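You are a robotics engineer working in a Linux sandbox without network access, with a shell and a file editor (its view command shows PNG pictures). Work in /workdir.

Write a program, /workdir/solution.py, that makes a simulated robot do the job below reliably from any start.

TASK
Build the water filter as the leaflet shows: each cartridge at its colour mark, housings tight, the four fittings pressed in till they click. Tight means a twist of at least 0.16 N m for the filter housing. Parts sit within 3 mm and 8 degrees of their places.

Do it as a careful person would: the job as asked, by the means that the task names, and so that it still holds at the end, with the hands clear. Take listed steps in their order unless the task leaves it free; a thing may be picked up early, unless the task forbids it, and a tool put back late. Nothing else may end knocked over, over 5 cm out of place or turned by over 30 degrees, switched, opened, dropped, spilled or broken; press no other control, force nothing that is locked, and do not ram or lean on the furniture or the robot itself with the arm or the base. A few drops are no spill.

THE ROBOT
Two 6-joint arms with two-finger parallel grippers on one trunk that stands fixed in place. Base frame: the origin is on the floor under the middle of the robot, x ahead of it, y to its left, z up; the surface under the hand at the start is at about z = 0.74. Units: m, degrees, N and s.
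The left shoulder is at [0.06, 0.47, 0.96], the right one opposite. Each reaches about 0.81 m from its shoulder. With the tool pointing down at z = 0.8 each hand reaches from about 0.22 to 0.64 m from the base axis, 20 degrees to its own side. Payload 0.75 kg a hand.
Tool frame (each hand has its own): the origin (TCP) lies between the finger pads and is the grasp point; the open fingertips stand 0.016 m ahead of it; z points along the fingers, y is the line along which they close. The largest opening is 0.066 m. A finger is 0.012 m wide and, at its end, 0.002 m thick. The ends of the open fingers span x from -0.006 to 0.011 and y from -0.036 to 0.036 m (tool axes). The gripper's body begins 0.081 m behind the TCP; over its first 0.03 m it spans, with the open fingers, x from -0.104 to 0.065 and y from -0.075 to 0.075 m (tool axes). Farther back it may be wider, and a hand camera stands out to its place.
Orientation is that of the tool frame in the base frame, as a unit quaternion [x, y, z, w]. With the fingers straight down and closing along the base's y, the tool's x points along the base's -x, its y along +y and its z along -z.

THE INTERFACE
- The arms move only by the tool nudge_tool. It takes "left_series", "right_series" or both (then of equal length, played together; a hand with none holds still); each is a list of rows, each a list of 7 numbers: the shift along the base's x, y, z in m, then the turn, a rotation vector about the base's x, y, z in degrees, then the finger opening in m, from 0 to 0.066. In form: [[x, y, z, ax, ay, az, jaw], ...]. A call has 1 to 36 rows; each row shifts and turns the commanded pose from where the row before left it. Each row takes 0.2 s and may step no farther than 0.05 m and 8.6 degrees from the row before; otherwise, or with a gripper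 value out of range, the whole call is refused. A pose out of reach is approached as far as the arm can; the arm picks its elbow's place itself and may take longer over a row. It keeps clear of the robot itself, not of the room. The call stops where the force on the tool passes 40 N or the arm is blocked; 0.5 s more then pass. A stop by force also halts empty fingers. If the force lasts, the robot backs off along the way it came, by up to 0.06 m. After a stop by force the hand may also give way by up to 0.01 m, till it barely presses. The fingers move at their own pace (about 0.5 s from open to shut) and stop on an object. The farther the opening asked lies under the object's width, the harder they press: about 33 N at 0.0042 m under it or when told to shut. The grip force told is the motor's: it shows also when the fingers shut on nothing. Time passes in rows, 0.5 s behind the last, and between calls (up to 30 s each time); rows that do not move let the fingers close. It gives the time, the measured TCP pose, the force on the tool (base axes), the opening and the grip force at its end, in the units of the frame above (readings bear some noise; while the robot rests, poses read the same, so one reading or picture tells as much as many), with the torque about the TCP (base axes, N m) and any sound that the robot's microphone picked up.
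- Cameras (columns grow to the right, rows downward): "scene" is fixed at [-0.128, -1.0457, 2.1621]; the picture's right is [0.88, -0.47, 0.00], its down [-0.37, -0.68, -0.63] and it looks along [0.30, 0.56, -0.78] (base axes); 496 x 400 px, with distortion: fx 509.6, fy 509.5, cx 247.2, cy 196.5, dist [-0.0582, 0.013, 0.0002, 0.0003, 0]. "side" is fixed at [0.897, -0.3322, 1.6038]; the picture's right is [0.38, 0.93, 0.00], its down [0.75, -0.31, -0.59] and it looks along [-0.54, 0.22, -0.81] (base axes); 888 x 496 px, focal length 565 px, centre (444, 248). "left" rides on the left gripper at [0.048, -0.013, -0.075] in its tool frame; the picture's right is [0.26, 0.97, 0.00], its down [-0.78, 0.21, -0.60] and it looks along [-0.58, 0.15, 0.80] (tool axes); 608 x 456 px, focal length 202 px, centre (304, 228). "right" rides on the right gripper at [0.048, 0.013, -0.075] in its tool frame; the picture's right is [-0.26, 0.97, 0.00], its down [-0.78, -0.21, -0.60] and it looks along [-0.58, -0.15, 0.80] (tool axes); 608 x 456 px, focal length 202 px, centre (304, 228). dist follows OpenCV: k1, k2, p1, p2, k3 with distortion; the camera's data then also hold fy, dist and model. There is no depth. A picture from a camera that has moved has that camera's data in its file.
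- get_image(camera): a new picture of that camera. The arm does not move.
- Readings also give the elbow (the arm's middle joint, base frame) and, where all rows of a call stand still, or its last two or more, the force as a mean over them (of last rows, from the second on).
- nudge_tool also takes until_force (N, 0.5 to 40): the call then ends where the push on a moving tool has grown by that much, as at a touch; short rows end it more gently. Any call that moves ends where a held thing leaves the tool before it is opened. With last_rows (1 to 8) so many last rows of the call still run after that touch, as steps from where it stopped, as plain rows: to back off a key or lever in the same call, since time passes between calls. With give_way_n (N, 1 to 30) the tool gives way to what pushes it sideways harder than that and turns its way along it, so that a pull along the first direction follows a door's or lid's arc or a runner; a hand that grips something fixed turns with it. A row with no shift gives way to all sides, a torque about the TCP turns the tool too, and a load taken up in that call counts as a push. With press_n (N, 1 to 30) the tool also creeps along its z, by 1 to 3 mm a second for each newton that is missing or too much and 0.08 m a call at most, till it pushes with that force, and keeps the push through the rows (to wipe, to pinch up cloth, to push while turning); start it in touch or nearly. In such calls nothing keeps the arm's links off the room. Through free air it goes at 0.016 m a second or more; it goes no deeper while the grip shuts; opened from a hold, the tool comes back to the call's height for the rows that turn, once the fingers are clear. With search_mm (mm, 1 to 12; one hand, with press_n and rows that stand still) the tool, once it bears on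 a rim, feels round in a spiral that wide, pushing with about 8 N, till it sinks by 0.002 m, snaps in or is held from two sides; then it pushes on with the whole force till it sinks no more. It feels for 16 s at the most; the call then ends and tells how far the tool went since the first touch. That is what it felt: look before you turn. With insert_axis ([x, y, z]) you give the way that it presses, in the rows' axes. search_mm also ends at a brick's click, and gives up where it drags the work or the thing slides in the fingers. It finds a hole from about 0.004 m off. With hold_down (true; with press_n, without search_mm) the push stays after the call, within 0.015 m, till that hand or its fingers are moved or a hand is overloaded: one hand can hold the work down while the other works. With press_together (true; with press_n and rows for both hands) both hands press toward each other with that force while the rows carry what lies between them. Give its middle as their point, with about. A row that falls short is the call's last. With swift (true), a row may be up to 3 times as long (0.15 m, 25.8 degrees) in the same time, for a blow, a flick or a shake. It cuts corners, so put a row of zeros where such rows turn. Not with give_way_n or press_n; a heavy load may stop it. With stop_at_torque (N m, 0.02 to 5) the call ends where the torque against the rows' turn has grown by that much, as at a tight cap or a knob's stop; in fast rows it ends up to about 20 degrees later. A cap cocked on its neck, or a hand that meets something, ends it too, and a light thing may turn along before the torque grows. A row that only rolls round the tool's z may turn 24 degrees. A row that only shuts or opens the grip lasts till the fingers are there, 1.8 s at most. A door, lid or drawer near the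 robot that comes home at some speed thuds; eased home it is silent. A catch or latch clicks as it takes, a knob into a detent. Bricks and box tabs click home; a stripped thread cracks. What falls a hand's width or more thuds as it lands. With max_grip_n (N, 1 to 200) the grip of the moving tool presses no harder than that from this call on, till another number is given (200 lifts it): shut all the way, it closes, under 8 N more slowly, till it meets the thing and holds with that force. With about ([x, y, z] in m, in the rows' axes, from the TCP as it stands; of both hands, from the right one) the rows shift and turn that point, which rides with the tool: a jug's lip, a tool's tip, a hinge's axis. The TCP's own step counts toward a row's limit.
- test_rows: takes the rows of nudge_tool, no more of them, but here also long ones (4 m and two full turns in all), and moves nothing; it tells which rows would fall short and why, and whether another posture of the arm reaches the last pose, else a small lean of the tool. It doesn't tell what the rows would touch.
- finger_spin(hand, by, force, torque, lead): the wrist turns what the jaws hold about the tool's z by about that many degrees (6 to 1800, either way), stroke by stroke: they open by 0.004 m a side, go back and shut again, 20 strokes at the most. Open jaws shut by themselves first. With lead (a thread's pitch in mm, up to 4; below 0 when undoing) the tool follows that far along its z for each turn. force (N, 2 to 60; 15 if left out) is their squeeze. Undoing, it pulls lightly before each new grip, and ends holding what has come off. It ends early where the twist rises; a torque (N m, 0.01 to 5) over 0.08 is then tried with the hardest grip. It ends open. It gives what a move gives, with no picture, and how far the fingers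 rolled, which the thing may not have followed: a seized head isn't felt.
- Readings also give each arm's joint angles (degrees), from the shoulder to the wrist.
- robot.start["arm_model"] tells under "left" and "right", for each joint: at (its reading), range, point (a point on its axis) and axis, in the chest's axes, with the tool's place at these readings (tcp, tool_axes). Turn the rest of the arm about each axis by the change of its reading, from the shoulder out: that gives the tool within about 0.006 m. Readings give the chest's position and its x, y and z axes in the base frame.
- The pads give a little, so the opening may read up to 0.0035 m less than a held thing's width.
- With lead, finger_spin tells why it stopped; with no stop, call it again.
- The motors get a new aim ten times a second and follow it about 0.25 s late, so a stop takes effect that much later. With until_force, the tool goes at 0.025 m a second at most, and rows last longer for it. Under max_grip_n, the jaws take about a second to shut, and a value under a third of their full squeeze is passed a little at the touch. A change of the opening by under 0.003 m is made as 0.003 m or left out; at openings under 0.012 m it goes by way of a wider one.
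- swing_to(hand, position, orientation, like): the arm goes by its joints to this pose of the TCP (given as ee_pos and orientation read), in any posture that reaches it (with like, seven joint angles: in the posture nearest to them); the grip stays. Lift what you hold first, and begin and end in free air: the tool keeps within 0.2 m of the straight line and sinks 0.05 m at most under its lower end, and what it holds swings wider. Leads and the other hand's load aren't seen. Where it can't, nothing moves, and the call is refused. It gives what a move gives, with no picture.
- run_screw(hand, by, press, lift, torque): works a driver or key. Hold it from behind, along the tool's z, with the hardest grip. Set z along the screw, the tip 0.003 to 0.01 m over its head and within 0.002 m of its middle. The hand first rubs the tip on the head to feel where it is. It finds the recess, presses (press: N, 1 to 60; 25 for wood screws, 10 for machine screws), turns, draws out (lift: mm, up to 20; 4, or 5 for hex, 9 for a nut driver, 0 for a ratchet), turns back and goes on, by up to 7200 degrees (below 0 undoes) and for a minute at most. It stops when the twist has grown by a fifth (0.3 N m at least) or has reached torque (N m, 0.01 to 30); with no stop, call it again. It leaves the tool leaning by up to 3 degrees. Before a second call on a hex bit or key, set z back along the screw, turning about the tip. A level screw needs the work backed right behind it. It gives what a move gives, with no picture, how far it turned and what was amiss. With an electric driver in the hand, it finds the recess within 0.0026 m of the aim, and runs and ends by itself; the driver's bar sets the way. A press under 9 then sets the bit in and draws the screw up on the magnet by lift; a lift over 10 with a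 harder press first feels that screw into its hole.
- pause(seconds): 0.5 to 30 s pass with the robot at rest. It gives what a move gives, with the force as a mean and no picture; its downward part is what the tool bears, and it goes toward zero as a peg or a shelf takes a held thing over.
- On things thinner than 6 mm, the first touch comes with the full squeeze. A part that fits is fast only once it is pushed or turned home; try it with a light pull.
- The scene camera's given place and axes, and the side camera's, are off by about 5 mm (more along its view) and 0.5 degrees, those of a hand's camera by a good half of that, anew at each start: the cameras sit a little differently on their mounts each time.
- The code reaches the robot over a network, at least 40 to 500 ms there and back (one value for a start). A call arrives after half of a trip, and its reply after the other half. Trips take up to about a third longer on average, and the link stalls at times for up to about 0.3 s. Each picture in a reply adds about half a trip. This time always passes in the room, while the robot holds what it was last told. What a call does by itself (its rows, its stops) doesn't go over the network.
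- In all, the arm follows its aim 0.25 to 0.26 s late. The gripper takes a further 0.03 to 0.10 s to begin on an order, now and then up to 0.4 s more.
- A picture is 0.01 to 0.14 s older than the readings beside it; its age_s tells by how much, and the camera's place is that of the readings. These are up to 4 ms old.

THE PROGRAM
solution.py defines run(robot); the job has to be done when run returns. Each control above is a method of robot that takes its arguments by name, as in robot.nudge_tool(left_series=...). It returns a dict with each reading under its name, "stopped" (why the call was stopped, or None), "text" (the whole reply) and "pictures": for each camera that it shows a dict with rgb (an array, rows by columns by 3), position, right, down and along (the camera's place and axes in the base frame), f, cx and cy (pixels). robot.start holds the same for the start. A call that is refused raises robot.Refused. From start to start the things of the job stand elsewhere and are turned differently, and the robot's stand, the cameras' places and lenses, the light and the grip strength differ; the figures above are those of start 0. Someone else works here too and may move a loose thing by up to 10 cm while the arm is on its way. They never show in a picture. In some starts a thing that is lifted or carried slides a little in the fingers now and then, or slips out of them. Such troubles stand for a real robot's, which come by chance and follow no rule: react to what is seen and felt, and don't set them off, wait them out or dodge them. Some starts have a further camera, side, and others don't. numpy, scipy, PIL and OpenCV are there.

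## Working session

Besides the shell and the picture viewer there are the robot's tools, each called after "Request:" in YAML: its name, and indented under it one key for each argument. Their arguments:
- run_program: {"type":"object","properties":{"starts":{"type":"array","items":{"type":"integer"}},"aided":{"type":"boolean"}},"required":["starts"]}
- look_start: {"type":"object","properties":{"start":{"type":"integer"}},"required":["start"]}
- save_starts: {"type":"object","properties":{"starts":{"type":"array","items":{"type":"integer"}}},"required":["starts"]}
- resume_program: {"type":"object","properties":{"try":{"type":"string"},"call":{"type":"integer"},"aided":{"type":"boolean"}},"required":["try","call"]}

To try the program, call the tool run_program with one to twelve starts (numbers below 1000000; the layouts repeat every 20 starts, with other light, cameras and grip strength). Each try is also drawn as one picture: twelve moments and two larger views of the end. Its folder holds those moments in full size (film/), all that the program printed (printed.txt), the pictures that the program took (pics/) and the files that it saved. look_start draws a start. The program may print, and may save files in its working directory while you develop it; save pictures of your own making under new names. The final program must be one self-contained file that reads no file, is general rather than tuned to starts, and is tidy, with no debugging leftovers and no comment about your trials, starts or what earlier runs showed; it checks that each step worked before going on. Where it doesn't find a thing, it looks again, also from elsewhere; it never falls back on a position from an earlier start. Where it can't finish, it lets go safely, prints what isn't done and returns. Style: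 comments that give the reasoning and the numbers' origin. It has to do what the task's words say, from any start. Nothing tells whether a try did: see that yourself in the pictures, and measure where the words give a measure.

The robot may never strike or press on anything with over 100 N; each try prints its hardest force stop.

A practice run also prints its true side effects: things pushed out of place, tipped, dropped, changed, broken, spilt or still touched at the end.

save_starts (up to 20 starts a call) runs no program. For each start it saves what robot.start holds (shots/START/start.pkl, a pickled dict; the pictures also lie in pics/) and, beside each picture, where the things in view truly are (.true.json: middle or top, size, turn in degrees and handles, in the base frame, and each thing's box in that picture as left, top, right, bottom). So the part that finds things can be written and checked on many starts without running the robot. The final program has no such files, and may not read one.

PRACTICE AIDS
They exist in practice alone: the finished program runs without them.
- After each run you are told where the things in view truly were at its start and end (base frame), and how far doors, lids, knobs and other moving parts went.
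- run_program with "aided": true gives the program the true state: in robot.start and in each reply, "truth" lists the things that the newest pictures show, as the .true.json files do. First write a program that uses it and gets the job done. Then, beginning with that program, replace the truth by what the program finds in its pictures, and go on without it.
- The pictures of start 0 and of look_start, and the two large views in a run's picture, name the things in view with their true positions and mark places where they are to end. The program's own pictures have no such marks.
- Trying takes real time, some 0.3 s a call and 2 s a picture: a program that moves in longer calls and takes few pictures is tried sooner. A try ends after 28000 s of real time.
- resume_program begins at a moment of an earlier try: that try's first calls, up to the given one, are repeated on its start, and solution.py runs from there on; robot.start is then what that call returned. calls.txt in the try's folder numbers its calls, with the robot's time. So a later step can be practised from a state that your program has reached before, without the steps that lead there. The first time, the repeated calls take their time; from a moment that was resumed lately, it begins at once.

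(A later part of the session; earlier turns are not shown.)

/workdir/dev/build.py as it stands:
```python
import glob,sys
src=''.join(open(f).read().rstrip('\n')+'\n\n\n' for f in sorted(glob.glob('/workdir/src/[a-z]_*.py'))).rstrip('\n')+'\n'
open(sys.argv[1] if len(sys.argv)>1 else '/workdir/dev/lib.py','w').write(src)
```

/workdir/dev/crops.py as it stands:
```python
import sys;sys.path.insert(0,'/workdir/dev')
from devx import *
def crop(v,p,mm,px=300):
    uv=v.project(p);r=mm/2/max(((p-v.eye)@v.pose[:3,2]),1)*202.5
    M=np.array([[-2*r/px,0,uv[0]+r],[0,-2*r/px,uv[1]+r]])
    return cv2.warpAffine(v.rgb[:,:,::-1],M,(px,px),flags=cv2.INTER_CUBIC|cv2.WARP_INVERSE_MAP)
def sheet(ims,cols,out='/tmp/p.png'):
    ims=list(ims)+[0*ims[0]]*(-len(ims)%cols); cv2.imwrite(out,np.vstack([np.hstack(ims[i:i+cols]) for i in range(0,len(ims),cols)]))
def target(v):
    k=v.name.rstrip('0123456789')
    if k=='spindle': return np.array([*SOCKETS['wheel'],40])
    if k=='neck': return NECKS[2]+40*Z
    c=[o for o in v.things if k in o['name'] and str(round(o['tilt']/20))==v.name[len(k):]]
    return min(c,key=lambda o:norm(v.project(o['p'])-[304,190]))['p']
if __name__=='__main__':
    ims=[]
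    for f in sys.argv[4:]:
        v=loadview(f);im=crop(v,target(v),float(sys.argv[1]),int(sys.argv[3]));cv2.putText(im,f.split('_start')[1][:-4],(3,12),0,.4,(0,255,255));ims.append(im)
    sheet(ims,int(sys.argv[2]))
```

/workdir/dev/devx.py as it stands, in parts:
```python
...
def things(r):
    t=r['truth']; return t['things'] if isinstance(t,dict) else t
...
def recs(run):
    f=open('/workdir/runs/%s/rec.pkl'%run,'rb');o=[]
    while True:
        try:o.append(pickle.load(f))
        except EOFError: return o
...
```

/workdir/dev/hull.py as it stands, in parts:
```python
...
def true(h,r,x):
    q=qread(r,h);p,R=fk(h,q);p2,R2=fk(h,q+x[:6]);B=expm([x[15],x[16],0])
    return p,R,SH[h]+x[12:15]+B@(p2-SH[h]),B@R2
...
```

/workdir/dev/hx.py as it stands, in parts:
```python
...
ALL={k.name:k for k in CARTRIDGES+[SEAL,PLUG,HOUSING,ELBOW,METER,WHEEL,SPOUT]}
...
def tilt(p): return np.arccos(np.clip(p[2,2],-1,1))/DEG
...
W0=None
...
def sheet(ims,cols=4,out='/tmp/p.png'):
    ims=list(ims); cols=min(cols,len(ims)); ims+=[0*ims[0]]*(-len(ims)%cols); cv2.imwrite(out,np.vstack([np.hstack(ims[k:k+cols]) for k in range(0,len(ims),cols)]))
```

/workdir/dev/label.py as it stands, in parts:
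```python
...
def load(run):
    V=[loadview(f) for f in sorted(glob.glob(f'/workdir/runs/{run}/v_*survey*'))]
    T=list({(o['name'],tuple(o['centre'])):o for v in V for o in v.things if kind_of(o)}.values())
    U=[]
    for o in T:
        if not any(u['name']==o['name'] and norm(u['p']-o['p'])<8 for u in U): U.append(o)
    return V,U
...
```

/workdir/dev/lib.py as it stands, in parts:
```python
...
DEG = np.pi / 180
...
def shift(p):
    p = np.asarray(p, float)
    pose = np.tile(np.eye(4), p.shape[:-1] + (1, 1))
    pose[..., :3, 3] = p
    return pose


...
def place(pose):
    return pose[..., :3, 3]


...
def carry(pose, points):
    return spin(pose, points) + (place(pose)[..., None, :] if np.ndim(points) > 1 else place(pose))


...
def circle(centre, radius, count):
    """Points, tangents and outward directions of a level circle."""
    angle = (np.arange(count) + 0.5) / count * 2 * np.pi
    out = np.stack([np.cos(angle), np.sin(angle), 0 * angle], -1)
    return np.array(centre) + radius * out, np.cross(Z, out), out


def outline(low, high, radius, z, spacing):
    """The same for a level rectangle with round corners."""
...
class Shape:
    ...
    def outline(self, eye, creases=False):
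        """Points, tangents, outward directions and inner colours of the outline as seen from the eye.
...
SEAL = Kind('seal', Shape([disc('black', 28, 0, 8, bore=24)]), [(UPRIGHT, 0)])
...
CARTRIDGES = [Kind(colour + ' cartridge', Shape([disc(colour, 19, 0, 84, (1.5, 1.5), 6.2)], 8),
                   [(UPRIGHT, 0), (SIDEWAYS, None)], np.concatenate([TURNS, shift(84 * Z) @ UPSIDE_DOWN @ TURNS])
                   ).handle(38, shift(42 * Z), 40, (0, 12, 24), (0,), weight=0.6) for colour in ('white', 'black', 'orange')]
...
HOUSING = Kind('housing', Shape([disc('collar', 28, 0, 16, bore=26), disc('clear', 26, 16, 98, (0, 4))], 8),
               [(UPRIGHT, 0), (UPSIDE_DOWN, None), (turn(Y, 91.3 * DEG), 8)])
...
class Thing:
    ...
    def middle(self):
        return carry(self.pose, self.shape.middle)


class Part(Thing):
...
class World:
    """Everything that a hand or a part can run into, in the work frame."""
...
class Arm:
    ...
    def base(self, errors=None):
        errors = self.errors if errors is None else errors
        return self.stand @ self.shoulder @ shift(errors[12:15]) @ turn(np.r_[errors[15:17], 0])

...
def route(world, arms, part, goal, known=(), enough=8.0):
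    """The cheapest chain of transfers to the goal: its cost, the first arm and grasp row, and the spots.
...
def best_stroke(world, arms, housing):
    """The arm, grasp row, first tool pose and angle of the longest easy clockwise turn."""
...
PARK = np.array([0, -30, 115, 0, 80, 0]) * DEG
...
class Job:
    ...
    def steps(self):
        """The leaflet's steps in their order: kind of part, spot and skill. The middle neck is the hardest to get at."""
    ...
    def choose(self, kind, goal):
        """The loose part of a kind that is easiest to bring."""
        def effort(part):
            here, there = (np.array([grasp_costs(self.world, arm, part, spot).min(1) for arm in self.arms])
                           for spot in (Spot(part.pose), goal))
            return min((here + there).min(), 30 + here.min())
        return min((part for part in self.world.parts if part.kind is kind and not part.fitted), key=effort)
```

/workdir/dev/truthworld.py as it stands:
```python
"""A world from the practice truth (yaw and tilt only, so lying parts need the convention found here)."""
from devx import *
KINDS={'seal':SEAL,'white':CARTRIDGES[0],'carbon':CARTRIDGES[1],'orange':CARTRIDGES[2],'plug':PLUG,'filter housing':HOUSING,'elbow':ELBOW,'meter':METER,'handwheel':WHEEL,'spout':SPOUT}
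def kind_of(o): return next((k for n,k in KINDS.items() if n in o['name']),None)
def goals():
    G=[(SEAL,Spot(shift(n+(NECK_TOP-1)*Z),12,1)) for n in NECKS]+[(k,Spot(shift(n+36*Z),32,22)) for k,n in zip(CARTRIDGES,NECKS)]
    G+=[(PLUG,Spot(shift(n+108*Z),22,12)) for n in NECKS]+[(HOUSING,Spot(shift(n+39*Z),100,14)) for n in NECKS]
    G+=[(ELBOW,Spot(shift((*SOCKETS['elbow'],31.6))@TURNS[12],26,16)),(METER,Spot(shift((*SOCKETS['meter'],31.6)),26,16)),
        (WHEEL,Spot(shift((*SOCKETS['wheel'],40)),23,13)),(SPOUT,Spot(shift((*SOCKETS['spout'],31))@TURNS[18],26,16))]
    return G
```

```bash
cd /workdir && cat dev/label.py; ls runs | tr '\n' ' '; du -sh runs; df -h /workdir | tail -1
```

```text
"""True poses (truth + plain edge fit) for the survey runs, and labelled colours."""
import sys;sys.path.insert(0,'/workdir/dev')
from crops import *
from truthworld import kind_of
def doubt(frame,pose,shifts,turns):
    s=np.zeros((6,6)); s[:3,:3]=s[3:,3:]=frame[:3,:3]; s[:3,3:]=np.cross(frame[:3,:3].T,place(pose)-place(frame)).T
    return s@np.diag(np.r_[shifts,np.array(turns)*DEG]**2)@s.T
def plainfit(W,part,V,spread,stages):
    prior=pose=part.pose
    for span,widths in stages:
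        R=[]
        for v in V:
            p,al,out,col=part.shape.outline(carry(invert(pose),v.eye)); P=carry(pose,p); ok=v.sees(P,W,[part])
            if ok.sum()<5: continue
            pix,n,gain=v.across(P[ok],spin(pose,al[ok]),spin(pose,out[ok])); steps,c=profiles(v.image,pix,n,span)
            R.append((*peaks(steps,norm(2*gaussian_filter1d(np.sqrt(c),1.5,axis=1,order=1))/.05),np.c_[gain,np.cross(P[ok]-place(pose),gain)]))
        if not R: return 0,pose
        s,x,I,m=align(*map(np.concatenate,zip(*R)),difference(prior,pose),spread,widths); pose=moved(pose,x)
    return m.mean(),pose
def load(run):
    V=[loadview(f) for f in sorted(glob.glob(f'/workdir/runs/{run}/v_*survey*'))]
    T=list({(o['name'],tuple(o['centre'])):o for v in V for o in v.things if kind_of(o)}.values())
    U=[]
    for o in T:
        if not any(u['name']==o['name'] and norm(u['p']-o['p'])<8 for u in U): U.append(o)
    return V,U
def trueworld(run):
    V,T=load(run); n,(W0,A,ts)=pickle.load(open(f'/workdir/runs/{run}/ck_cal.pkl','rb')); W=World(ts)
    for o in T:
        k=kind_of(o); o['p']=o['p']+[.45,-.45,0]
        part=Part(k,shift(o['p'])@turn(Z,o['yaw']*DEG)@turn(Y,o['tilt']*DEG)@shift(-k.shape.middle)); part.o=o
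        if o['tilt'] in (0,180) or k is SPOUT: W.parts.append(part)
        o['part']=part
    for o in T:
        part=o['part'];k=part.kind
        if part in W.parts: continue
        near=sorted([v for v in V if v.sees(o['p'][None])[0]],key=lambda v:norm(v.eye-o['p']))[:4]
        C=[shift(o['p'])@turn(Z,y*DEG)@turn(Y,o['tilt']*DEG)@turn(Z,s*DEG)@shift(-k.shape.middle) for y in range(0,360,12) for s in ((90,-90) if k is ELBOW else (0,))]
        res=[]
        for c in C: part.pose=c; res.append(plainfit(W,part,near,doubt(shift(o['p']),c,[.4]*3,[.4,.4,6]),[(5,(2,1))]))
        res.sort(key=lambda t:-t[0]); part.pose=res[0][1]; m,part.pose=plainfit(W,part,near,doubt(shift(o['p']),part.pose,[.4]*3,[.4,.4,6]),[(3,(1,))]*2)
        print(run,k.name,o['tilt'],'%.2f'%m,end='; '); W.parts.append(part)
    print(len(W.parts)); return [(p.kind.name,p.pose) for p in W.parts],ts
ALL={k.name:k for k in CARTRIDGES+[SEAL,PLUG,HOUSING,ELBOW,METER,WHEEL,SPOUT]}
def getworld(run):
    P,ts=pickle.load(open(f'/workdir/runs/{run}/true.pkl','rb')); W=World(ts); W.parts=[Part(ALL[n],p) for n,p in P]; return W
if __name__=='__main__':
    for run in sys.argv[1:]: pickle.dump(trueworld(run),open(f'/workdir/runs/{run}/true.pkl','wb'))
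002_start0 003_start0 005_start0 005_start1031 005_start3 005_start7 006_start0 007_start0 008_start0 008_start7 009_start0 009_start16 009_start2 010_start7 011_start7 012_start7 013_start0 013_start1 013_start2 013_start3 013_start4 013_start5 013_start6 013_start7 013_start8 013_start9 014_start7 015_start7 016_start7 017_start7 018_start7 019_start7 020_start0 020_start3 020_start7 021_start7 022_start7 023_start7 024_start7 025_start7 026_start10 026_start11 026_start12 026_start13 026_start14 026_start15 026_start16 026_start17 026_start18 026_start19 027_start14 028_start0 028_start14 028_start7 1.7G	runs
/dev/vda        252G  3.4G   78G   5% /
```

```bash
cd /workdir && cp -r src bak/src_c6 && cat > dev/plantest.py <<'EOF'
"""plantest.py K ... : plans the whole job on the true layout K."""
from hx import *
import hx
RUNS=['013_start%d'%k for k in range(10)]+['026_start%d'%k for k in range(10,20)]
def layout(k):
    run=RUNS[k]; P,ts=pickle.load(open(f'/workdir/runs/{run}/true.pkl','rb')); W=World(ts)
    D=pickle.load(open(f'/workdir/runs/{run}/det.pkl','rb'))
    W.parts=[Part(ALL[n],p) for n,p in P if n!='spout']+[Part(ALL[n],p) for n,p in D if n=='spout']
    for p in W.parts: p.quality=1
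    n,(W0,A,_)=pickle.load(open(f'/workdir/runs/{run}/ck_cal.pkl','rb'))
    job=lib.Job.__new__(lib.Job); job.world=W; job.arms=list(A.values()); job.marks=CARTRIDGES
    for a in job.arms: a.world=W; a.part=None; a.q=PARK
    return job
def test(k):
    job=layout(k); W=job.world; out=[]; t0=time.time()
    for kind,goal,*_ in job.steps():
        part=job.choose(kind,goal)
        try:
            cost,arm,row,spots=route(W,job.arms,part,goal)
            d=arm.name[0].upper()+''.join('h' if s.depth else ' %d'%round(tilt(s.pose)) for s in spots[:-1])
            out.append('%s:%s(%.0f)'%(kind.name[:3],d,cost))
        except Trouble as e: out.append('%s:FAIL(%s %s t%.0f)'%(kind.name[:3],str(e)[:7],part.middle.round().astype(int).tolist(),tilt(part.pose)))
        part.pose=goal.pose if kind is not SEAL else shift(-20.3*Z)@goal.pose; part.fitted=True
        if kind is HOUSING:
            try: out[-1]+='/%.0f'%(best_stroke(W,job.arms,part)[3]/DEG)
            except Trouble: out[-1]+='/FAIL'
            part.pose=shift(-9*Z)@part.pose
    print(k,'%.0fs'%(time.time()-t0),' '.join(out),flush=True)
if __name__=='__main__':
    for k in sys.argv[1:]: test(int(k))
EOF
python3 dev/build.py; time sh dev/par plantest.py $(seq 0 19) | sort -n
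python3 - <<'EOF'
import pickle
r=pickle.load(open('/workdir/shots/0/start.pkl','rb'))
print(r['arm_model']['left']['range'])
EOF
```

```text
0 3s sea:R(3) sea:L(3) sea:R(3) bla:L(2) whi:L(1) ora:R(4) plu:R(7) plu:L(7) plu:L(10) hou:L(2)/120 hou:L(2)/120 hou:R(2)/210 elb:Rh(11) met:R(2) spo:R(2) han:R(2)
1 5s sea:L(3) sea:L(3) sea:L(4) bla:L(1) whi:L(1) ora:L(1) plu:L(5) plu:L(7) plu:L 180 90(25) hou:L(1)/210 hou:L(2)/210 hou:R 91(15)/120 elb:Rh(12) met:R(4) spo:R(2) han:R(2)
2 4s sea:L(3) sea:L(3) sea:R(3) bla:L(2) whi:L(1) ora:L(2) plu:L(6) plu:L(7) plu:L 90(18) hou:L(1)/150 hou:L(1)/210 hou:R(8)/90 elb:L 90h(22) met:L(2) spo:R(2) han:R(2)
3 5s sea:R(4) sea:L(4) sea:R(4) bla:L 0(6) whi:L(2) ora:R(2) plu:R(8) plu:L(8) plu:Lh(15) hou:L 0(6)/45 hou:L(2)/45 hou:FAIL(no room [301, -229, 17] t91)/120 elb:R 90h(17) met:R(2) spo:R(2) han:R(2)
4 4s sea:L(3) sea:L(3) sea:L(4) bla:L(1) whi:L(1) ora:L(2) plu:L(6) plu:L(5) plu:L(8) hou:L(2)/135 hou:L(2)/210 hou:R 91(15)/90 elb:Rhh(19) met:R(2) spo:R(2) han:R(3)
5 3s sea:L(3) sea:L(3) sea:R(3) bla:L(1) whi:L(1) ora:L(2) plu:L(7) plu:L(5) plu:L(8) hou:L(1)/120 hou:L(2)/210 hou:R(2)/120 elb:R 90hh(30) met:R(2) spo:R(2) han:R(2)
6 2s sea:L(3) sea:L(3) sea:L(4) bla:L(1) whi:L(1) ora:L(2) plu:L(7) plu:L(5) plu:L(8) hou:L(2)/105 hou:L(3)/210 hou:R(2)/30 elb:Rh(12) met:R(3) spo:R(2) han:R(2)
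7 6s sea:L(3) sea:L(3) sea:L(3) bla:L(1) whi:L(1) ora:L(1) plu:L(5) plu:L(6) plu:L 90(19) hou:L(1)/210 hou:L(1)/210 hou:R 91(15)/120 elb:R 90 90h(30) met:R(3) spo:R(2) han:R(2)
8 3s sea:L(3) sea:L(3) sea:R(3) bla:L(1) whi:L(1) ora:R(2) plu:L(7) plu:L(5) plu:L(8) hou:L(2)/120 hou:L(2)/210 hou:R(2)/120 elb:Rhh(19) met:R(2) spo:R(2) han:R(2)
9 3s sea:L(3) sea:L(3) sea:L(4) bla:L(2) whi:L(1) ora:L(3) plu:L(8) plu:L(7) plu:Lh(16) hou:L(2)/75 hou:L(2)/120 hou:R 0(9)/30 elb:L 90 90h(26) met:Rh(9) spo:R(2) han:R(3)
10 3s sea:R(3) sea:L(3) sea:R(3) bla:L(2) whi:L(1) ora:R(1) plu:R(8) plu:L(7) plu:R(10) hou:R(2)/135 hou:L(3)/120 hou:L 0(8)/210 elb:R 90h(17) met:R(2) spo:R(2) han:R(2)
11 5s sea:R(4) sea:L(4) sea:R(4) bla:L(3) whi:L(2) ora:R(2) plu:L(9) plu:L(7) plu:Lh(17) hou:L(3)/45 hou:L(2)/45 hou:R(4)/60 elb:FAIL(no way  [-7, -324, 9] t90) met:R(2) spo:R(3) han:R(2)
12 3s sea:R(3) sea:L(3) sea:R(3) bla:L(2) whi:L(1) ora:L(3) plu:L(8) plu:L(6) plu:L(10) hou:L(1)/90 hou:L(1)/150 hou:R(3)/165 elb:R 90h(17) met:Rh(8) spo:R(2) han:R(2)
13 4s sea:L(3) sea:L(3) sea:L(4) bla:L(1) whi:L(1) ora:L(2) plu:L(6) plu:L(5) plu:L 90(21) hou:L(1)/135 hou:L(2)/210 hou:R(2)/75 elb:R 90h(19) met:Rh(8) spo:R(2) han:R(2)
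14 3s sea:L(3) sea:L(3) sea:R(4) bla:L(2) whi:L(1) ora:L(3) plu:L(7) plu:L(6) plu:L(8) hou:L(2)/75 hou:L(2)/135 hou:R(4)/75 elb:R 90h(20) met:R(2) spo:R(2) han:R(2)
15 5s sea:L(3) sea:L(3) sea:L(4) bla:L(1) whi:L(1) ora:L(2) plu:L(6) plu:L(5) plu:L(9) hou:L(2)/135 hou:R 0 0(15)/210 hou:L 91(14)/75 elb:R 90 90h(29) met:FAIL(no room [238, -328, 18] t0) spo:R(2) han:R(2)
16 4s sea:L(3) sea:L(3) sea:L(4) bla:L(2) whi:L(1) ora:L(2) plu:L(7) plu:L(6) plu:FAIL(no room [265, 236, 0] t56) hou:L(1)/105 hou:L(2)/150 hou:R(3)/60 elb:Rh(12) met:R 180 86(21) spo:R(2) han:R(3)
17 2s sea:L(3) sea:L(3) sea:L(4) bla:L(2) whi:L(1) ora:L(2) plu:L(7) plu:L(6) plu:L(8) hou:L(1)/90 hou:L(2)/135 hou:R(4)/30 elb:FAIL(no room [257, -308, 3] t99) met:FAIL(no room [258, -267, 7] t0) spo:R(4) han:R(2)
18 7s sea:R(4) sea:L(4) sea:R(4) bla:L(3) whi:L(2) ora:L 0(8) plu:L(9) plu:L(8) plu:Lh(17) hou:L(4)/45 hou:L 91(15)/60 hou:R 91(15)/75 elb:FAIL(no way  [71, 90, 9] t90) met:FAIL(no room [246, -302, 18] t0) spo:R(3) han:R(2)
19 7s sea:R(4) sea:L(4) sea:R(4) bla:L(3) whi:L(2) ora:L 0(6) plu:L(8) plu:L(8) plu:Lh(16) hou:R(3)/45 hou:L(1)/75 hou:L 0(7)/75 elb:FAIL(no way  [30, -329, 9] t90) met:Rh(8) spo:R(3) han:R(2)
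[[-175.0, 175.0], [-104.0, 70.0], [0.0, 0.0], [2.0, 178.0], [-175.0, 175.0], [-105.0, 126.0], [-175.0, 175.0]]
real	0m50.129s
user	1m25.938s
sys	0m0.505s
```

```bash
cd /workdir && cat > dev/lay.py <<'EOF'
from plantest import *
def draw(job,s=0.62):
    W=job.world; im=np.full((int(520*s),int(1240*s),3),235,np.uint8)
    def px(p): return np.c_[(620-p[...,1])*s,(440-p[...,0])*s].round().astype(np.int32)
    cv2.fillPoly(im,[px(outline(*BOARD,0,0,12)[0])],(150,200,150)); cv2.fillPoly(im,[px(outline(*MANIFOLD,24.5,0,5)[0])],(255,255,255))
    cv2.polylines(im,[px(carry(W.leaflet,np.array([[0,-211,0],[0,211,0.]])))],0,(0,0,0),2)
    C={'white':(200,200,255),'black':(0,0,0),'orange':(0,140,255),'blue':(255,80,0),'collar':(230,180,120),'clear':(220,220,160),'chrome':(120,120,120),'brass':(0,180,180),'board':(90,150,90),'dial':(255,255,255)}
    for t in W.fixtures+W.parts:
        for pc in t.shape.solid: cv2.fillConvexPoly(im,cv2.convexHull(px(carry(t.pose,pc.hull))),C[COLOURS[pc.colour]])
    for a in job.arms:
        b=place(a.base())
        for r in (575,700): cv2.circle(im,tuple(px(b[None])[0].tolist()),int(r*s),(0,0,255),1)
    return im
if __name__=='__main__':
    ims=[]
    for k in sys.argv[1:]:
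        im=draw(layout(int(k))); cv2.putText(im,k,(5,25),0,.9,(0,0,200),2); ims.append(im)
    sheet(ims,2)
EOF
cd dev && python3 lay.py 3 11 15 16 17 18 19 7
```

```text
(no output)
```

View /tmp/p.png

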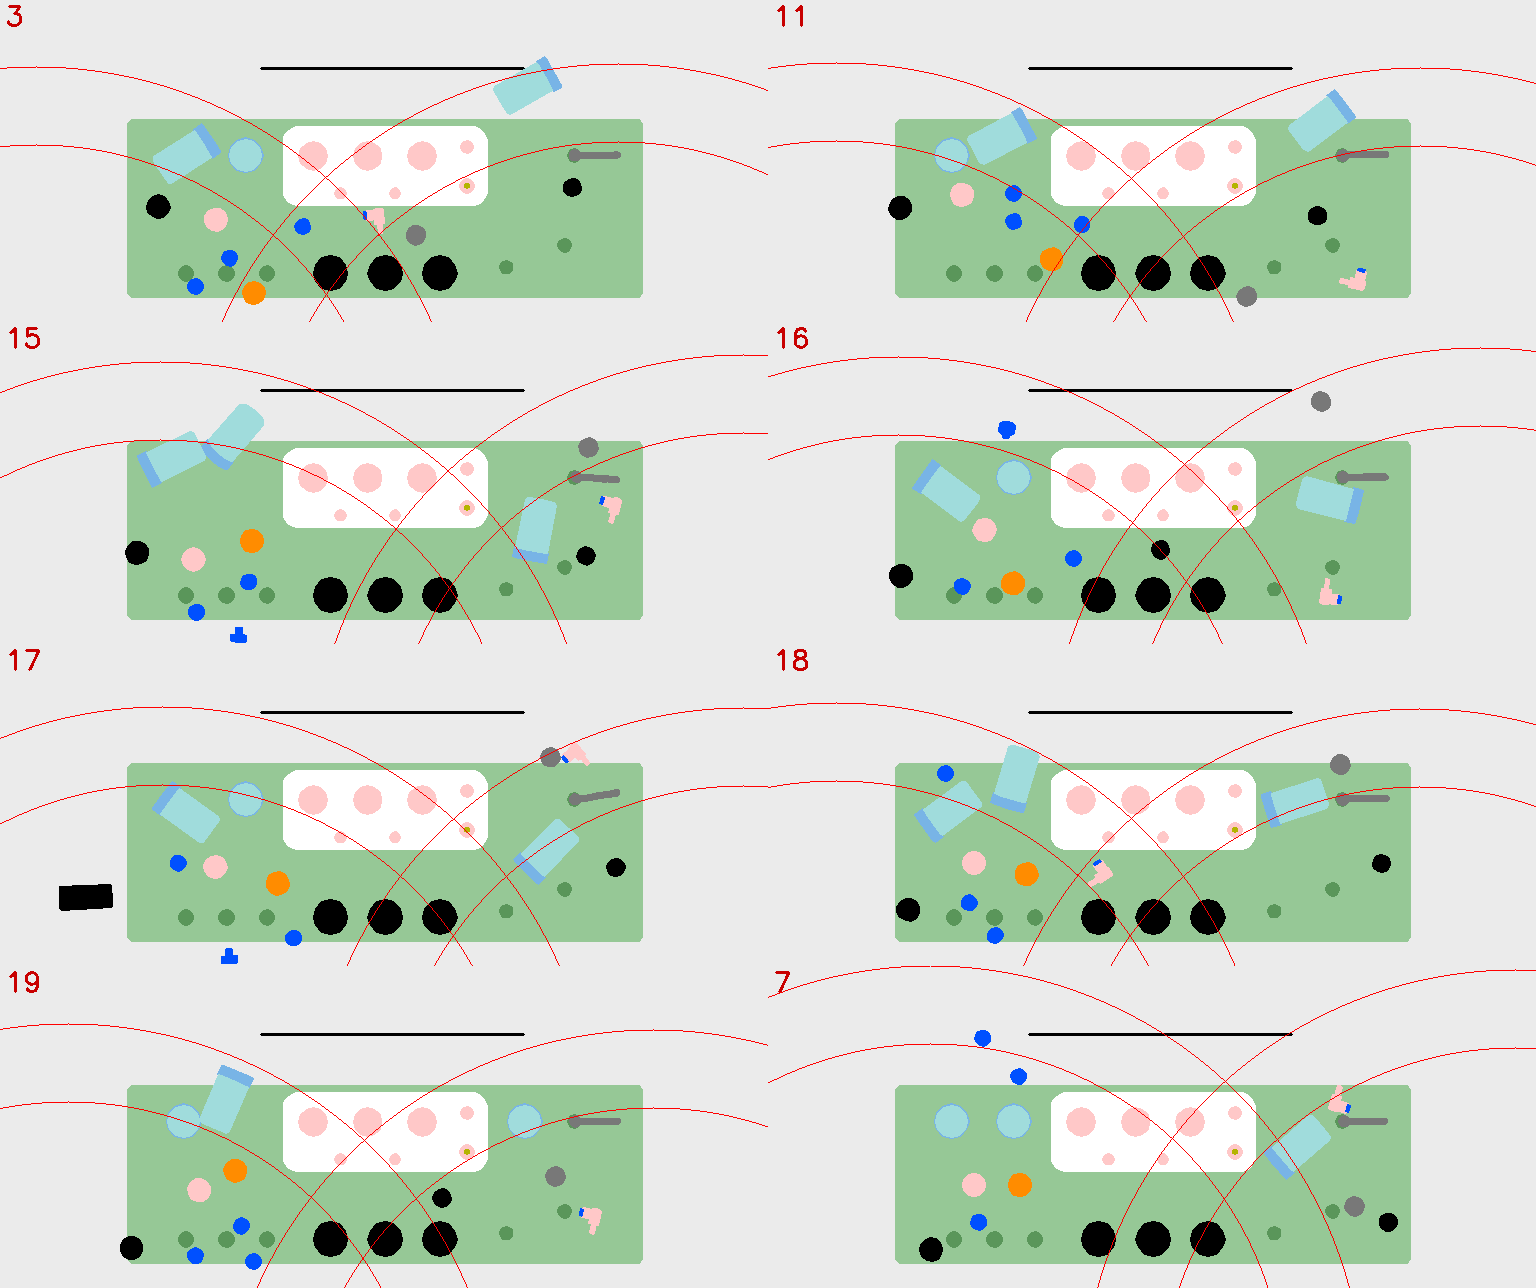

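```bash
cd /workdir && sed -n '281,338p' runs/028_start0/log.txt | cut -c1-170; sed -n '245,287p' runs/028_start7/log.txt | grep -v LOW | cut -c1-170; cd dev; python3 - <<'EOF'
from devx import *
for run in ('028_start0','028_start7','028_start14'):
    R=recs(run); print(run, max(max(r[2].get('left_finger_force',0),r[2].get('right_finger_force',0)) for r in R))
r=R[-1][2]; print(r['text'][:1500]); print(things(r)[:3])
EOF
```

```text
#720 t1997 STEP 12 elbow [5.1 -364.3 8.1] tilt 90
#720 t1997  route 10.9 right row 163 [([10, -196, 0], 0)] 
#722 t2006   confirm q1.47 moved [-0.4 1.2 0.1] T-B[-0.2 -1.4 -0.2] t90/90 y94/-6
#730 t2021   clasp True w32.0 err [0.5 -1.6 1.7] lean 45
#732 t2024   inhand 0.65 at [-1.7 -340.5 37.5] moved [-0.1 0.4 0.7] T-B[0.7 -0.7 0.7] t90/90 y175/-6 w32.1
#732 t2024  route 8.5 right row 163 [([10, -196, 0], 0)] 
#734 t2031   inhand 0.25 at [11.7 -193.0 29.5] moved [0.0 0.0 0.0] T-B[-0.7 2.0 -0.0] t1/1 y120/26 w32.1
#738 t2040   push 2 err [0.0 -1.1 -2.1 0.3 0.3 -0.4] T-B[-1.1 2.4 0.6] t1/0 y120/25
#739 t2040   inhand 0.21 at [9.9 -196.3 5.9] moved [0.1 0.0 0.0] T-B[-1.2 2.4 0.6] t1/0 y120/25 w32.1
#740 t2043   push 1 err [0.0 -1.1 -0.3 -0.0 0.0 -0.3] T-B[-1.2 2.5 0.8] t1/0 y120/25
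#743 t2048  route 2.6 right row 74  
#745 t2054   confirm q1.38 moved [0.3 1.9 0.7] T-B[-0.6 0.4 -1.0] t1/1 y120/30
#748 t2061   clasp True w14.8 err [-0.3 -0.4 0.2] lean 16
#750 t2064   inhand 0.59 at [10.6 -195.2 29.2] moved [-0.4 0.1 1.0] T-B[-0.1 0.1 -1.7] t1/1 y120/30 w14.8
#750 t2064  route 1.0 right row 26  
#752 t2072   inhand 0.48 at [122.5 67.0 56.9] moved [-0.1 0.6 0.6] T-B[-0.7 0.3 -1.5] t2/0 y-91/178 w14.8
#760 t2087   push 2 err [-0.7 0.2 -3.1 0.0 0.3 -0.1] T-B[-0.0 0.4 -2.0] t2/0 y-91/178
#761 t2087   inhand 0.54 at [123.2 67.1 36.4] moved [0.3 -0.1 -0.0] T-B[-0.3 0.4 -1.9] t2/1 y-91/179 w14.8
#762 t2090   push 6 err [0.4 0.1 3.1 0.8 0.9 -0.8] T-B[-1.0 0.3 -2.2] t2/1 y-92/178
#763 t2092   sent r 7   {'heard': 'snap'}
#763 t2092   push 12 err [0.5 -0.3 1.8 1.5 2.0 -1.8] T-B[-0.9 0.4 -2.0] t1/2 y-92/177
#764 t2095   push 12 err [0.5 -0.6 1.7 1.8 2.0 -1.6] T-B[-0.9 0.6 -0.9] t0/3 y-92/177
#768 t2100   check q0.49 [-0.4 0.6 2.8 2.4 1.3 -3.0] T-B[-1.0 0.5 -2.1] t0/3 y-92/176 slip [-7.1 -6.2 -1.4]
#768 t2100 CHECKPOINT 13
#768 t2100 STEP 13 meter [45.9 -227.7 19.0] tilt 1
#768 t2100  route 1.6 right row 323  
#771 t2111   confirm q1.07 moved [0.1 0.2 -0.0] T-B[0.5 0.1 -1.0] t0/2 y68/155
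#774 t2118   clasp True w30.3 err [0.4 0.2 0.3] lean 13
#776 t2121   inhand 0.65 at [44.9 -226.8 28.5] moved [-0.1 0.3 -0.3] T-B[0.8 0.4 -0.5] t0/3 y68/158 w30.3
#776 t2121  route 0.8 right row 323  
#779 t2131   inhand 0.63 at [121.6 -22.5 57.1] moved [-0.1 0.2 0.7] T-B[-0.7 0.5 -1.1] t2/2 y-92/-3 w30.3
#787 t2146   push 2 err [1.5 -0.8 0.0 0.1 0.1 -0.4] T-B[-0.3 0.7 -0.7] t4/0 y-91/-2
#788 t2146   inhand 0.59 at [123.0 -22.3 39.6] moved [0.4 -0.1 0.0] T-B[-0.6 0.8 -1.7] t4/0 y-91/-1 w30.3
#789 t2149   push 6 err [1.4 -0.6 2.3 0.2 0.3 -0.4] T-B[-1.2 0.4 -0.9] t2/0 y-92/-2
#790 t2151   sent r 6   {'heard': 'snap'}
#790 t2151   push 12 err [0.7 -0.8 1.2 0.6 0.5 -0.8] T-B[-0.5 0.6 -0.8] t0/1 y-93/-2
#791 t2154   push 12 err [0.8 -0.7 1.1 0.6 0.8 -1.1] T-B[-0.5 0.5 -0.7] t0/1 y-93/-2
#795 t2159   check q0.15 [-3.0 2.5 -2.0 2.9 3.1 -0.9] T-B[2.0 -1.7 2.4] t0/4 y-93/-2 slip [-7.5 -6.0 -1.3]
#795 t2159 CHECKPOINT 14
#795 t2159 STEP 14 spout [190.5 -339.4 70.8] tilt 4
#795 t2159  route 1.8 right row 837  
#797 t2165   confirm q0.86 moved [4.3 -1.7 2.1] T-B[1.7 0.6 -1.9] t5/0 y-79/-77
#797 t2165  route 1.8 right row 837  
#799 t2170   confirm q0.89 moved [0.7 0.6 -0.2] T-B[1.0 0.0 -1.8] t5/2 y-79/-77
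#802 t2178   clasp True w8.7 err [0.8 0.7 0.6] lean 13
#804 t2180   inhand 0.35 at [190.3 -308.8 25.1] moved [0.3 -0.8 -3.2] T-B[-0.3 0.2 1.7] t5/3 y-78/-78 w8.7
#804 t2180  route 0.7 right row 837  
#806 t2185   inhand 0.50 at [195.2 -130.8 60.4] moved [0.5 1.9 -1.0] T-B[-1.6 -1.9 2.0] t2/3 y-92/-90 w8.7
#808 t2189   inhand 0.53 at [191.5 -140.6 56.4] moved [-0.2 -0.4 0.5] T-B[-1.5 -0.8 2.4] t1/1 y-94/-92 w8.7
#816 t2205   push 2 err [0.2 0.4 -2.8 0.4 0.2 -0.3] T-B[-1.6 -1.2 2.1] t1/0 y-93/-92
#817 t2205   inhand 0.52 at [193.0 -137.8 36.4] moved [0.3 0.0 0.0] T-B[-1.8 -1.3 2.1] t1/1 y-93/-92 w8.7
#818 t2208   push 6 err [-0.3 0.3 0.9 0.9 0.6 -0.7] T-B[-1.0 -1.2 1.6] t0/1 y-94/-92
#819 t2210   push 12 err [0.0 -0.0 0.7 2.3 0.9 -1.6] T-B[-0.7 -1.4 2.6] t0/3 y-94/-93
#820 t2212   push 17 err [0.6 0.7 -1.9 2.8 1.1 -1.6] T-B[-1.1 -1.3 5.6] t1/3 y-94/-93
#821 t2215   push 22 err [-0.1 0.4 -8.3 3.1 1.9 -2.0] T-B[-1.0 -2.1 12.1] t0/4 y-94/-94
#822 t2218   push 27 err [-0.2 0.4 -9.6 4.2 2.0 -2.6] T-B[-0.5 -2.5 14.0] t0/5 y-94/-94
#823 t2221   push 32 err [-0.2 1.1 -11.8 4.3 2.2 -2.6] T-B[-0.4 -3.2 16.2] t0/5 y-94/-94
#825 t2225 TROUBLE the spout did not click
#521 t1190 STEP 13 meter [52.7 -325.5 18.2] tilt 0
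#521 t1190  route 2.9 right row 927  
#524 t1200   confirm q0.82 moved [0.5 -0.4 0.0] T-B[0.2 0.4 -0.2] t0/0 y96/-172
#527 t1206   clasp True w30.4 err [-1.0 -0.2 -0.5] lean 30
#529 t1208   inhand 0.36 at [56.0 -322.7 31.8] moved [0.6 0.2 2.5] T-B[-0.9 -0.6 -2.7] t0/6 y96/-177 w30.4
#529 t1208  route 2.0 right row 375  
#531 t1216   inhand 0.49 at [127.7 -13.9 55.7] moved [0.3 0.2 -1.2] T-B[1.9 1.2 -0.7] t7/1 y-87/5 w30.4
#542 t1236   push 2 err [1.7 1.8 9.5 0.8 -0.5 -0.4] T-B[2.1 1.3 -1.3] t7/1 y-93/-1
#544 t1238   inhand 0.52 at [128.5 -15.7 48.9] moved [0.3 0.3 -0.6] T-B[1.9 1.0 0.1] t6/1 y-93/-2 w30.6
#551 t1251   push 2 err [1.1 0.9 8.7 0.4 -0.3 -0.3] T-B[1.7 0.9 -0.4] t6/0 y-92/-1
#559 t1265   push 2 err [1.9 1.6 8.9 0.9 -0.0 -0.6] T-B[1.0 1.2 -0.7] t5/1 y-92/-1
#567 t1278   push 2 err [2.0 1.4 8.8 0.7 -0.4 -0.5] T-B[1.0 0.3 -0.6] t5/1 y-92/-1
#575 t1291   push 2 err [-0.7 -0.4 -1.5 -0.3 0.3 -0.4] T-B[1.1 0.7 -0.1] t4/0 y-92/-1
#576 t1291   inhand 0.49 at [126.0 -14.9 38.5] moved [0.2 0.6 0.4] T-B[0.9 0.1 -0.5] t4/3 y-92/0 w30.6
#577 t1294   push 6 err [-0.4 0.4 2.4 0.7 0.9 -0.8] T-B[0.6 0.1 -1.1] t1/1 y-94/-2
#578 t1296   sent r 7   {'heard': 'snap'}
#578 t1296   push 12 err [-0.1 -0.2 1.3 1.0 1.8 -1.3] T-B[0.5 -0.4 -0.9] t0/2 y-95/-2
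#579 t1298   push 12 err [-0.8 -0.6 0.9 1.2 1.6 -0.9] T-B[1.2 -0.1 -0.5] t0/2 y-94/-2
#583 t1303   check q0.12 [-0.7 -0.0 -0.3 -0.3 0.9 -0.3] T-B[0.6 -0.6 0.7] t0/1 y-95/-1 slip [-1.7 0.9 -0.7]
#583 t1303 CHECKPOINT 14
#583 t1303 STEP 14 spout [190.3 -339.6 70.9] tilt 4
#583 t1303  route 2.3 right row 812  
#586 t1313   confirm q0.68 moved [54.1 9.6 -8.9] T-B[-50.9 -10.4 9.1] t4/0 y-84/-151
#586 t1313  route 2.4 right row 813  
#588 t1319   confirm q0.86 moved [-37.2 -5.9 9.1] T-B[-13.7 -4.5 -0.0] t4/3 y-84/-56
#588 t1319  route 2.4 right row 813  
#590 t1329   confirm q0.48 moved [0.0 0.0 0.0] T-B[-13.7 -4.5 -0.0] t4/3 y-84/-56
#592 t1336   clasp True w8.5 err [-0.4 0.6 0.5] lean 47
#594 t1338   inhand 0.26 at [188.5 -305.3 27.2] moved [3.6 3.5 0.7] T-B[-6.5 -3.0 1.8] t4/4 y-74/-54 w8.5
#594 t1338  route 0.7 right row 813  
#596 t1345   inhand 0.37 at [197.0 -135.2 54.7] moved [2.4 1.3 0.1] T-B[-10.1 1.7 0.6] t4/4 y-111/-91 w8.5
#604 t1359   push 2 err [-0.5 -0.9 -1.4 0.2 1.0 -0.4] T-B[-8.1 1.5 -3.4] t1/1 y-108/-91
#605 t1359   inhand 0.26 at [195.8 -132.9 36.7] moved [1.0 0.0 -1.0] T-B[-9.1 1.5 -2.3] t1/3 y-107/-90 w8.5
#607 t1362   inhand 0.30 at [197.8 -131.9 42.4] moved [0.1 -0.3 -1.4] T-B[-8.8 0.7 -1.5] t2/0 y-108/-91 w8.5
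#614 t1374   push 2 err [0.0 -0.6 -0.8 0.3 1.1 -0.2] T-B[-8.5 0.9 -2.8] t2/1 y-105/-91
#615 t1374   inhand 0.28 at [195.5 -132.3 37.3] moved [0.2 0.2 -0.8] T-B[-8.7 0.7 -2.0] t2/3 y-105/-91 w8.5
#623 t1389   push 2 err [-1.0 0.3 -0.6 0.6 0.9 -0.5] T-B[-8.8 -0.1 -3.0] t3/1 y-104/-91
#624 t1389   inhand 0.27 at [197.2 -132.8 36.9] moved [1.6 0.7 -0.9] T-B[-10.4 -0.8 -2.0] t3/2 y-104/-90 w8.5
#625 t1392   push 6 err [2.2 -1.5 4.1 1.4 1.4 -1.2] T-B[-9.7 0.4 -1.2] t2/2 y-105/-92
#626 t1394   push 12 err [2.8 -4.3 3.1 3.3 3.2 -3.0] T-B[-8.7 0.8 -0.1] t3/5 y-104/-94
#627 t1397   sent r 10   {'heard': 'snap'}
#627 t1397   push 17 err [-4.0 -3.7 -8.2 4.0 5.2 -3.5] T-B[-1.0 0.0 10.9] t3/7 y-104/-94
#629 t1399 TROUBLE the right arm stopped: stopped in row 3 (right hand): the held thing left the tool; the commanded pose is now the measured one
028_start0 34.0
028_start7 33.8
028_start14 31.8
time: 1810.7
left_ee_pos: [0.3101, 0.4702, 1.0835]
left_orientation: [-0.003, 0.991, 0.0, 0.137]
left_contact_force: [-0.4, 0.2, -0.1]
left_mean force: [0.01, 0.0, -0.16]
left_wrist_torque: [0.0, 0.01, -0.02]
left_grip_width: 0.0661
left_finger_force: 0.0
left_joint angles: [0.1, -30.8, 0.0, 115.5, -0.1, 79.7, 0.3]
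left_elbow: [-0.043, 0.47, 1.2482]
right_ee_pos: [0.5602, -0.0404, 0.9609]
right_orientation: [-0.089, 0.712, 0.095, 0.69]
right_contact_force: [3.6, 4.0, -3.4]
right_mean force: [4.42, 4.41, -3.47]
right_wrist_torque: [0.04, -0.05, -0.01]
right_grip_width: 0.0498
right_finger_force: 27.3
right_joint angles: [50.9, 41.9, 0.0, 84.2, -127.6, 47.7, 140.8]
right_elbow: [0.2139, -0.28, 1.144]
right joints allow a turn about the tool's z of: [30.0, -310.0]
chest position: [-0.0002, 0.0001, 0.96]
chest axes: [[1.0, 0.0, 0.0], [0.0, 1.0, 0.0], [0.0, 0.0, 1.0]]
[{'name': 'housing seal', 'centre': [0.578, 0.121, 0.787], 'size': [0.056, 0.056, 0.008], 'yaw': -71.0, 'tilt': 0, 'foot_top_z': [0.783, 0.791]}, {'name': 'white sediment cartridge', 'centre': [0.578, 0.12, 0.829], 'size': [0.038, 0.038, 0.084], 'yaw': -176.0, 'tilt': 0, 'foot_top_z': [0.787, 0.871]}, {'name': 'blue end plug', 'centre': [0.578, 0.12, 0.871], 'size': [0.026, 0.026, 0.024], 'yaw': -125.0, 'tilt': 0, 'foot_top_z': [0.859, 0.883]}]
```

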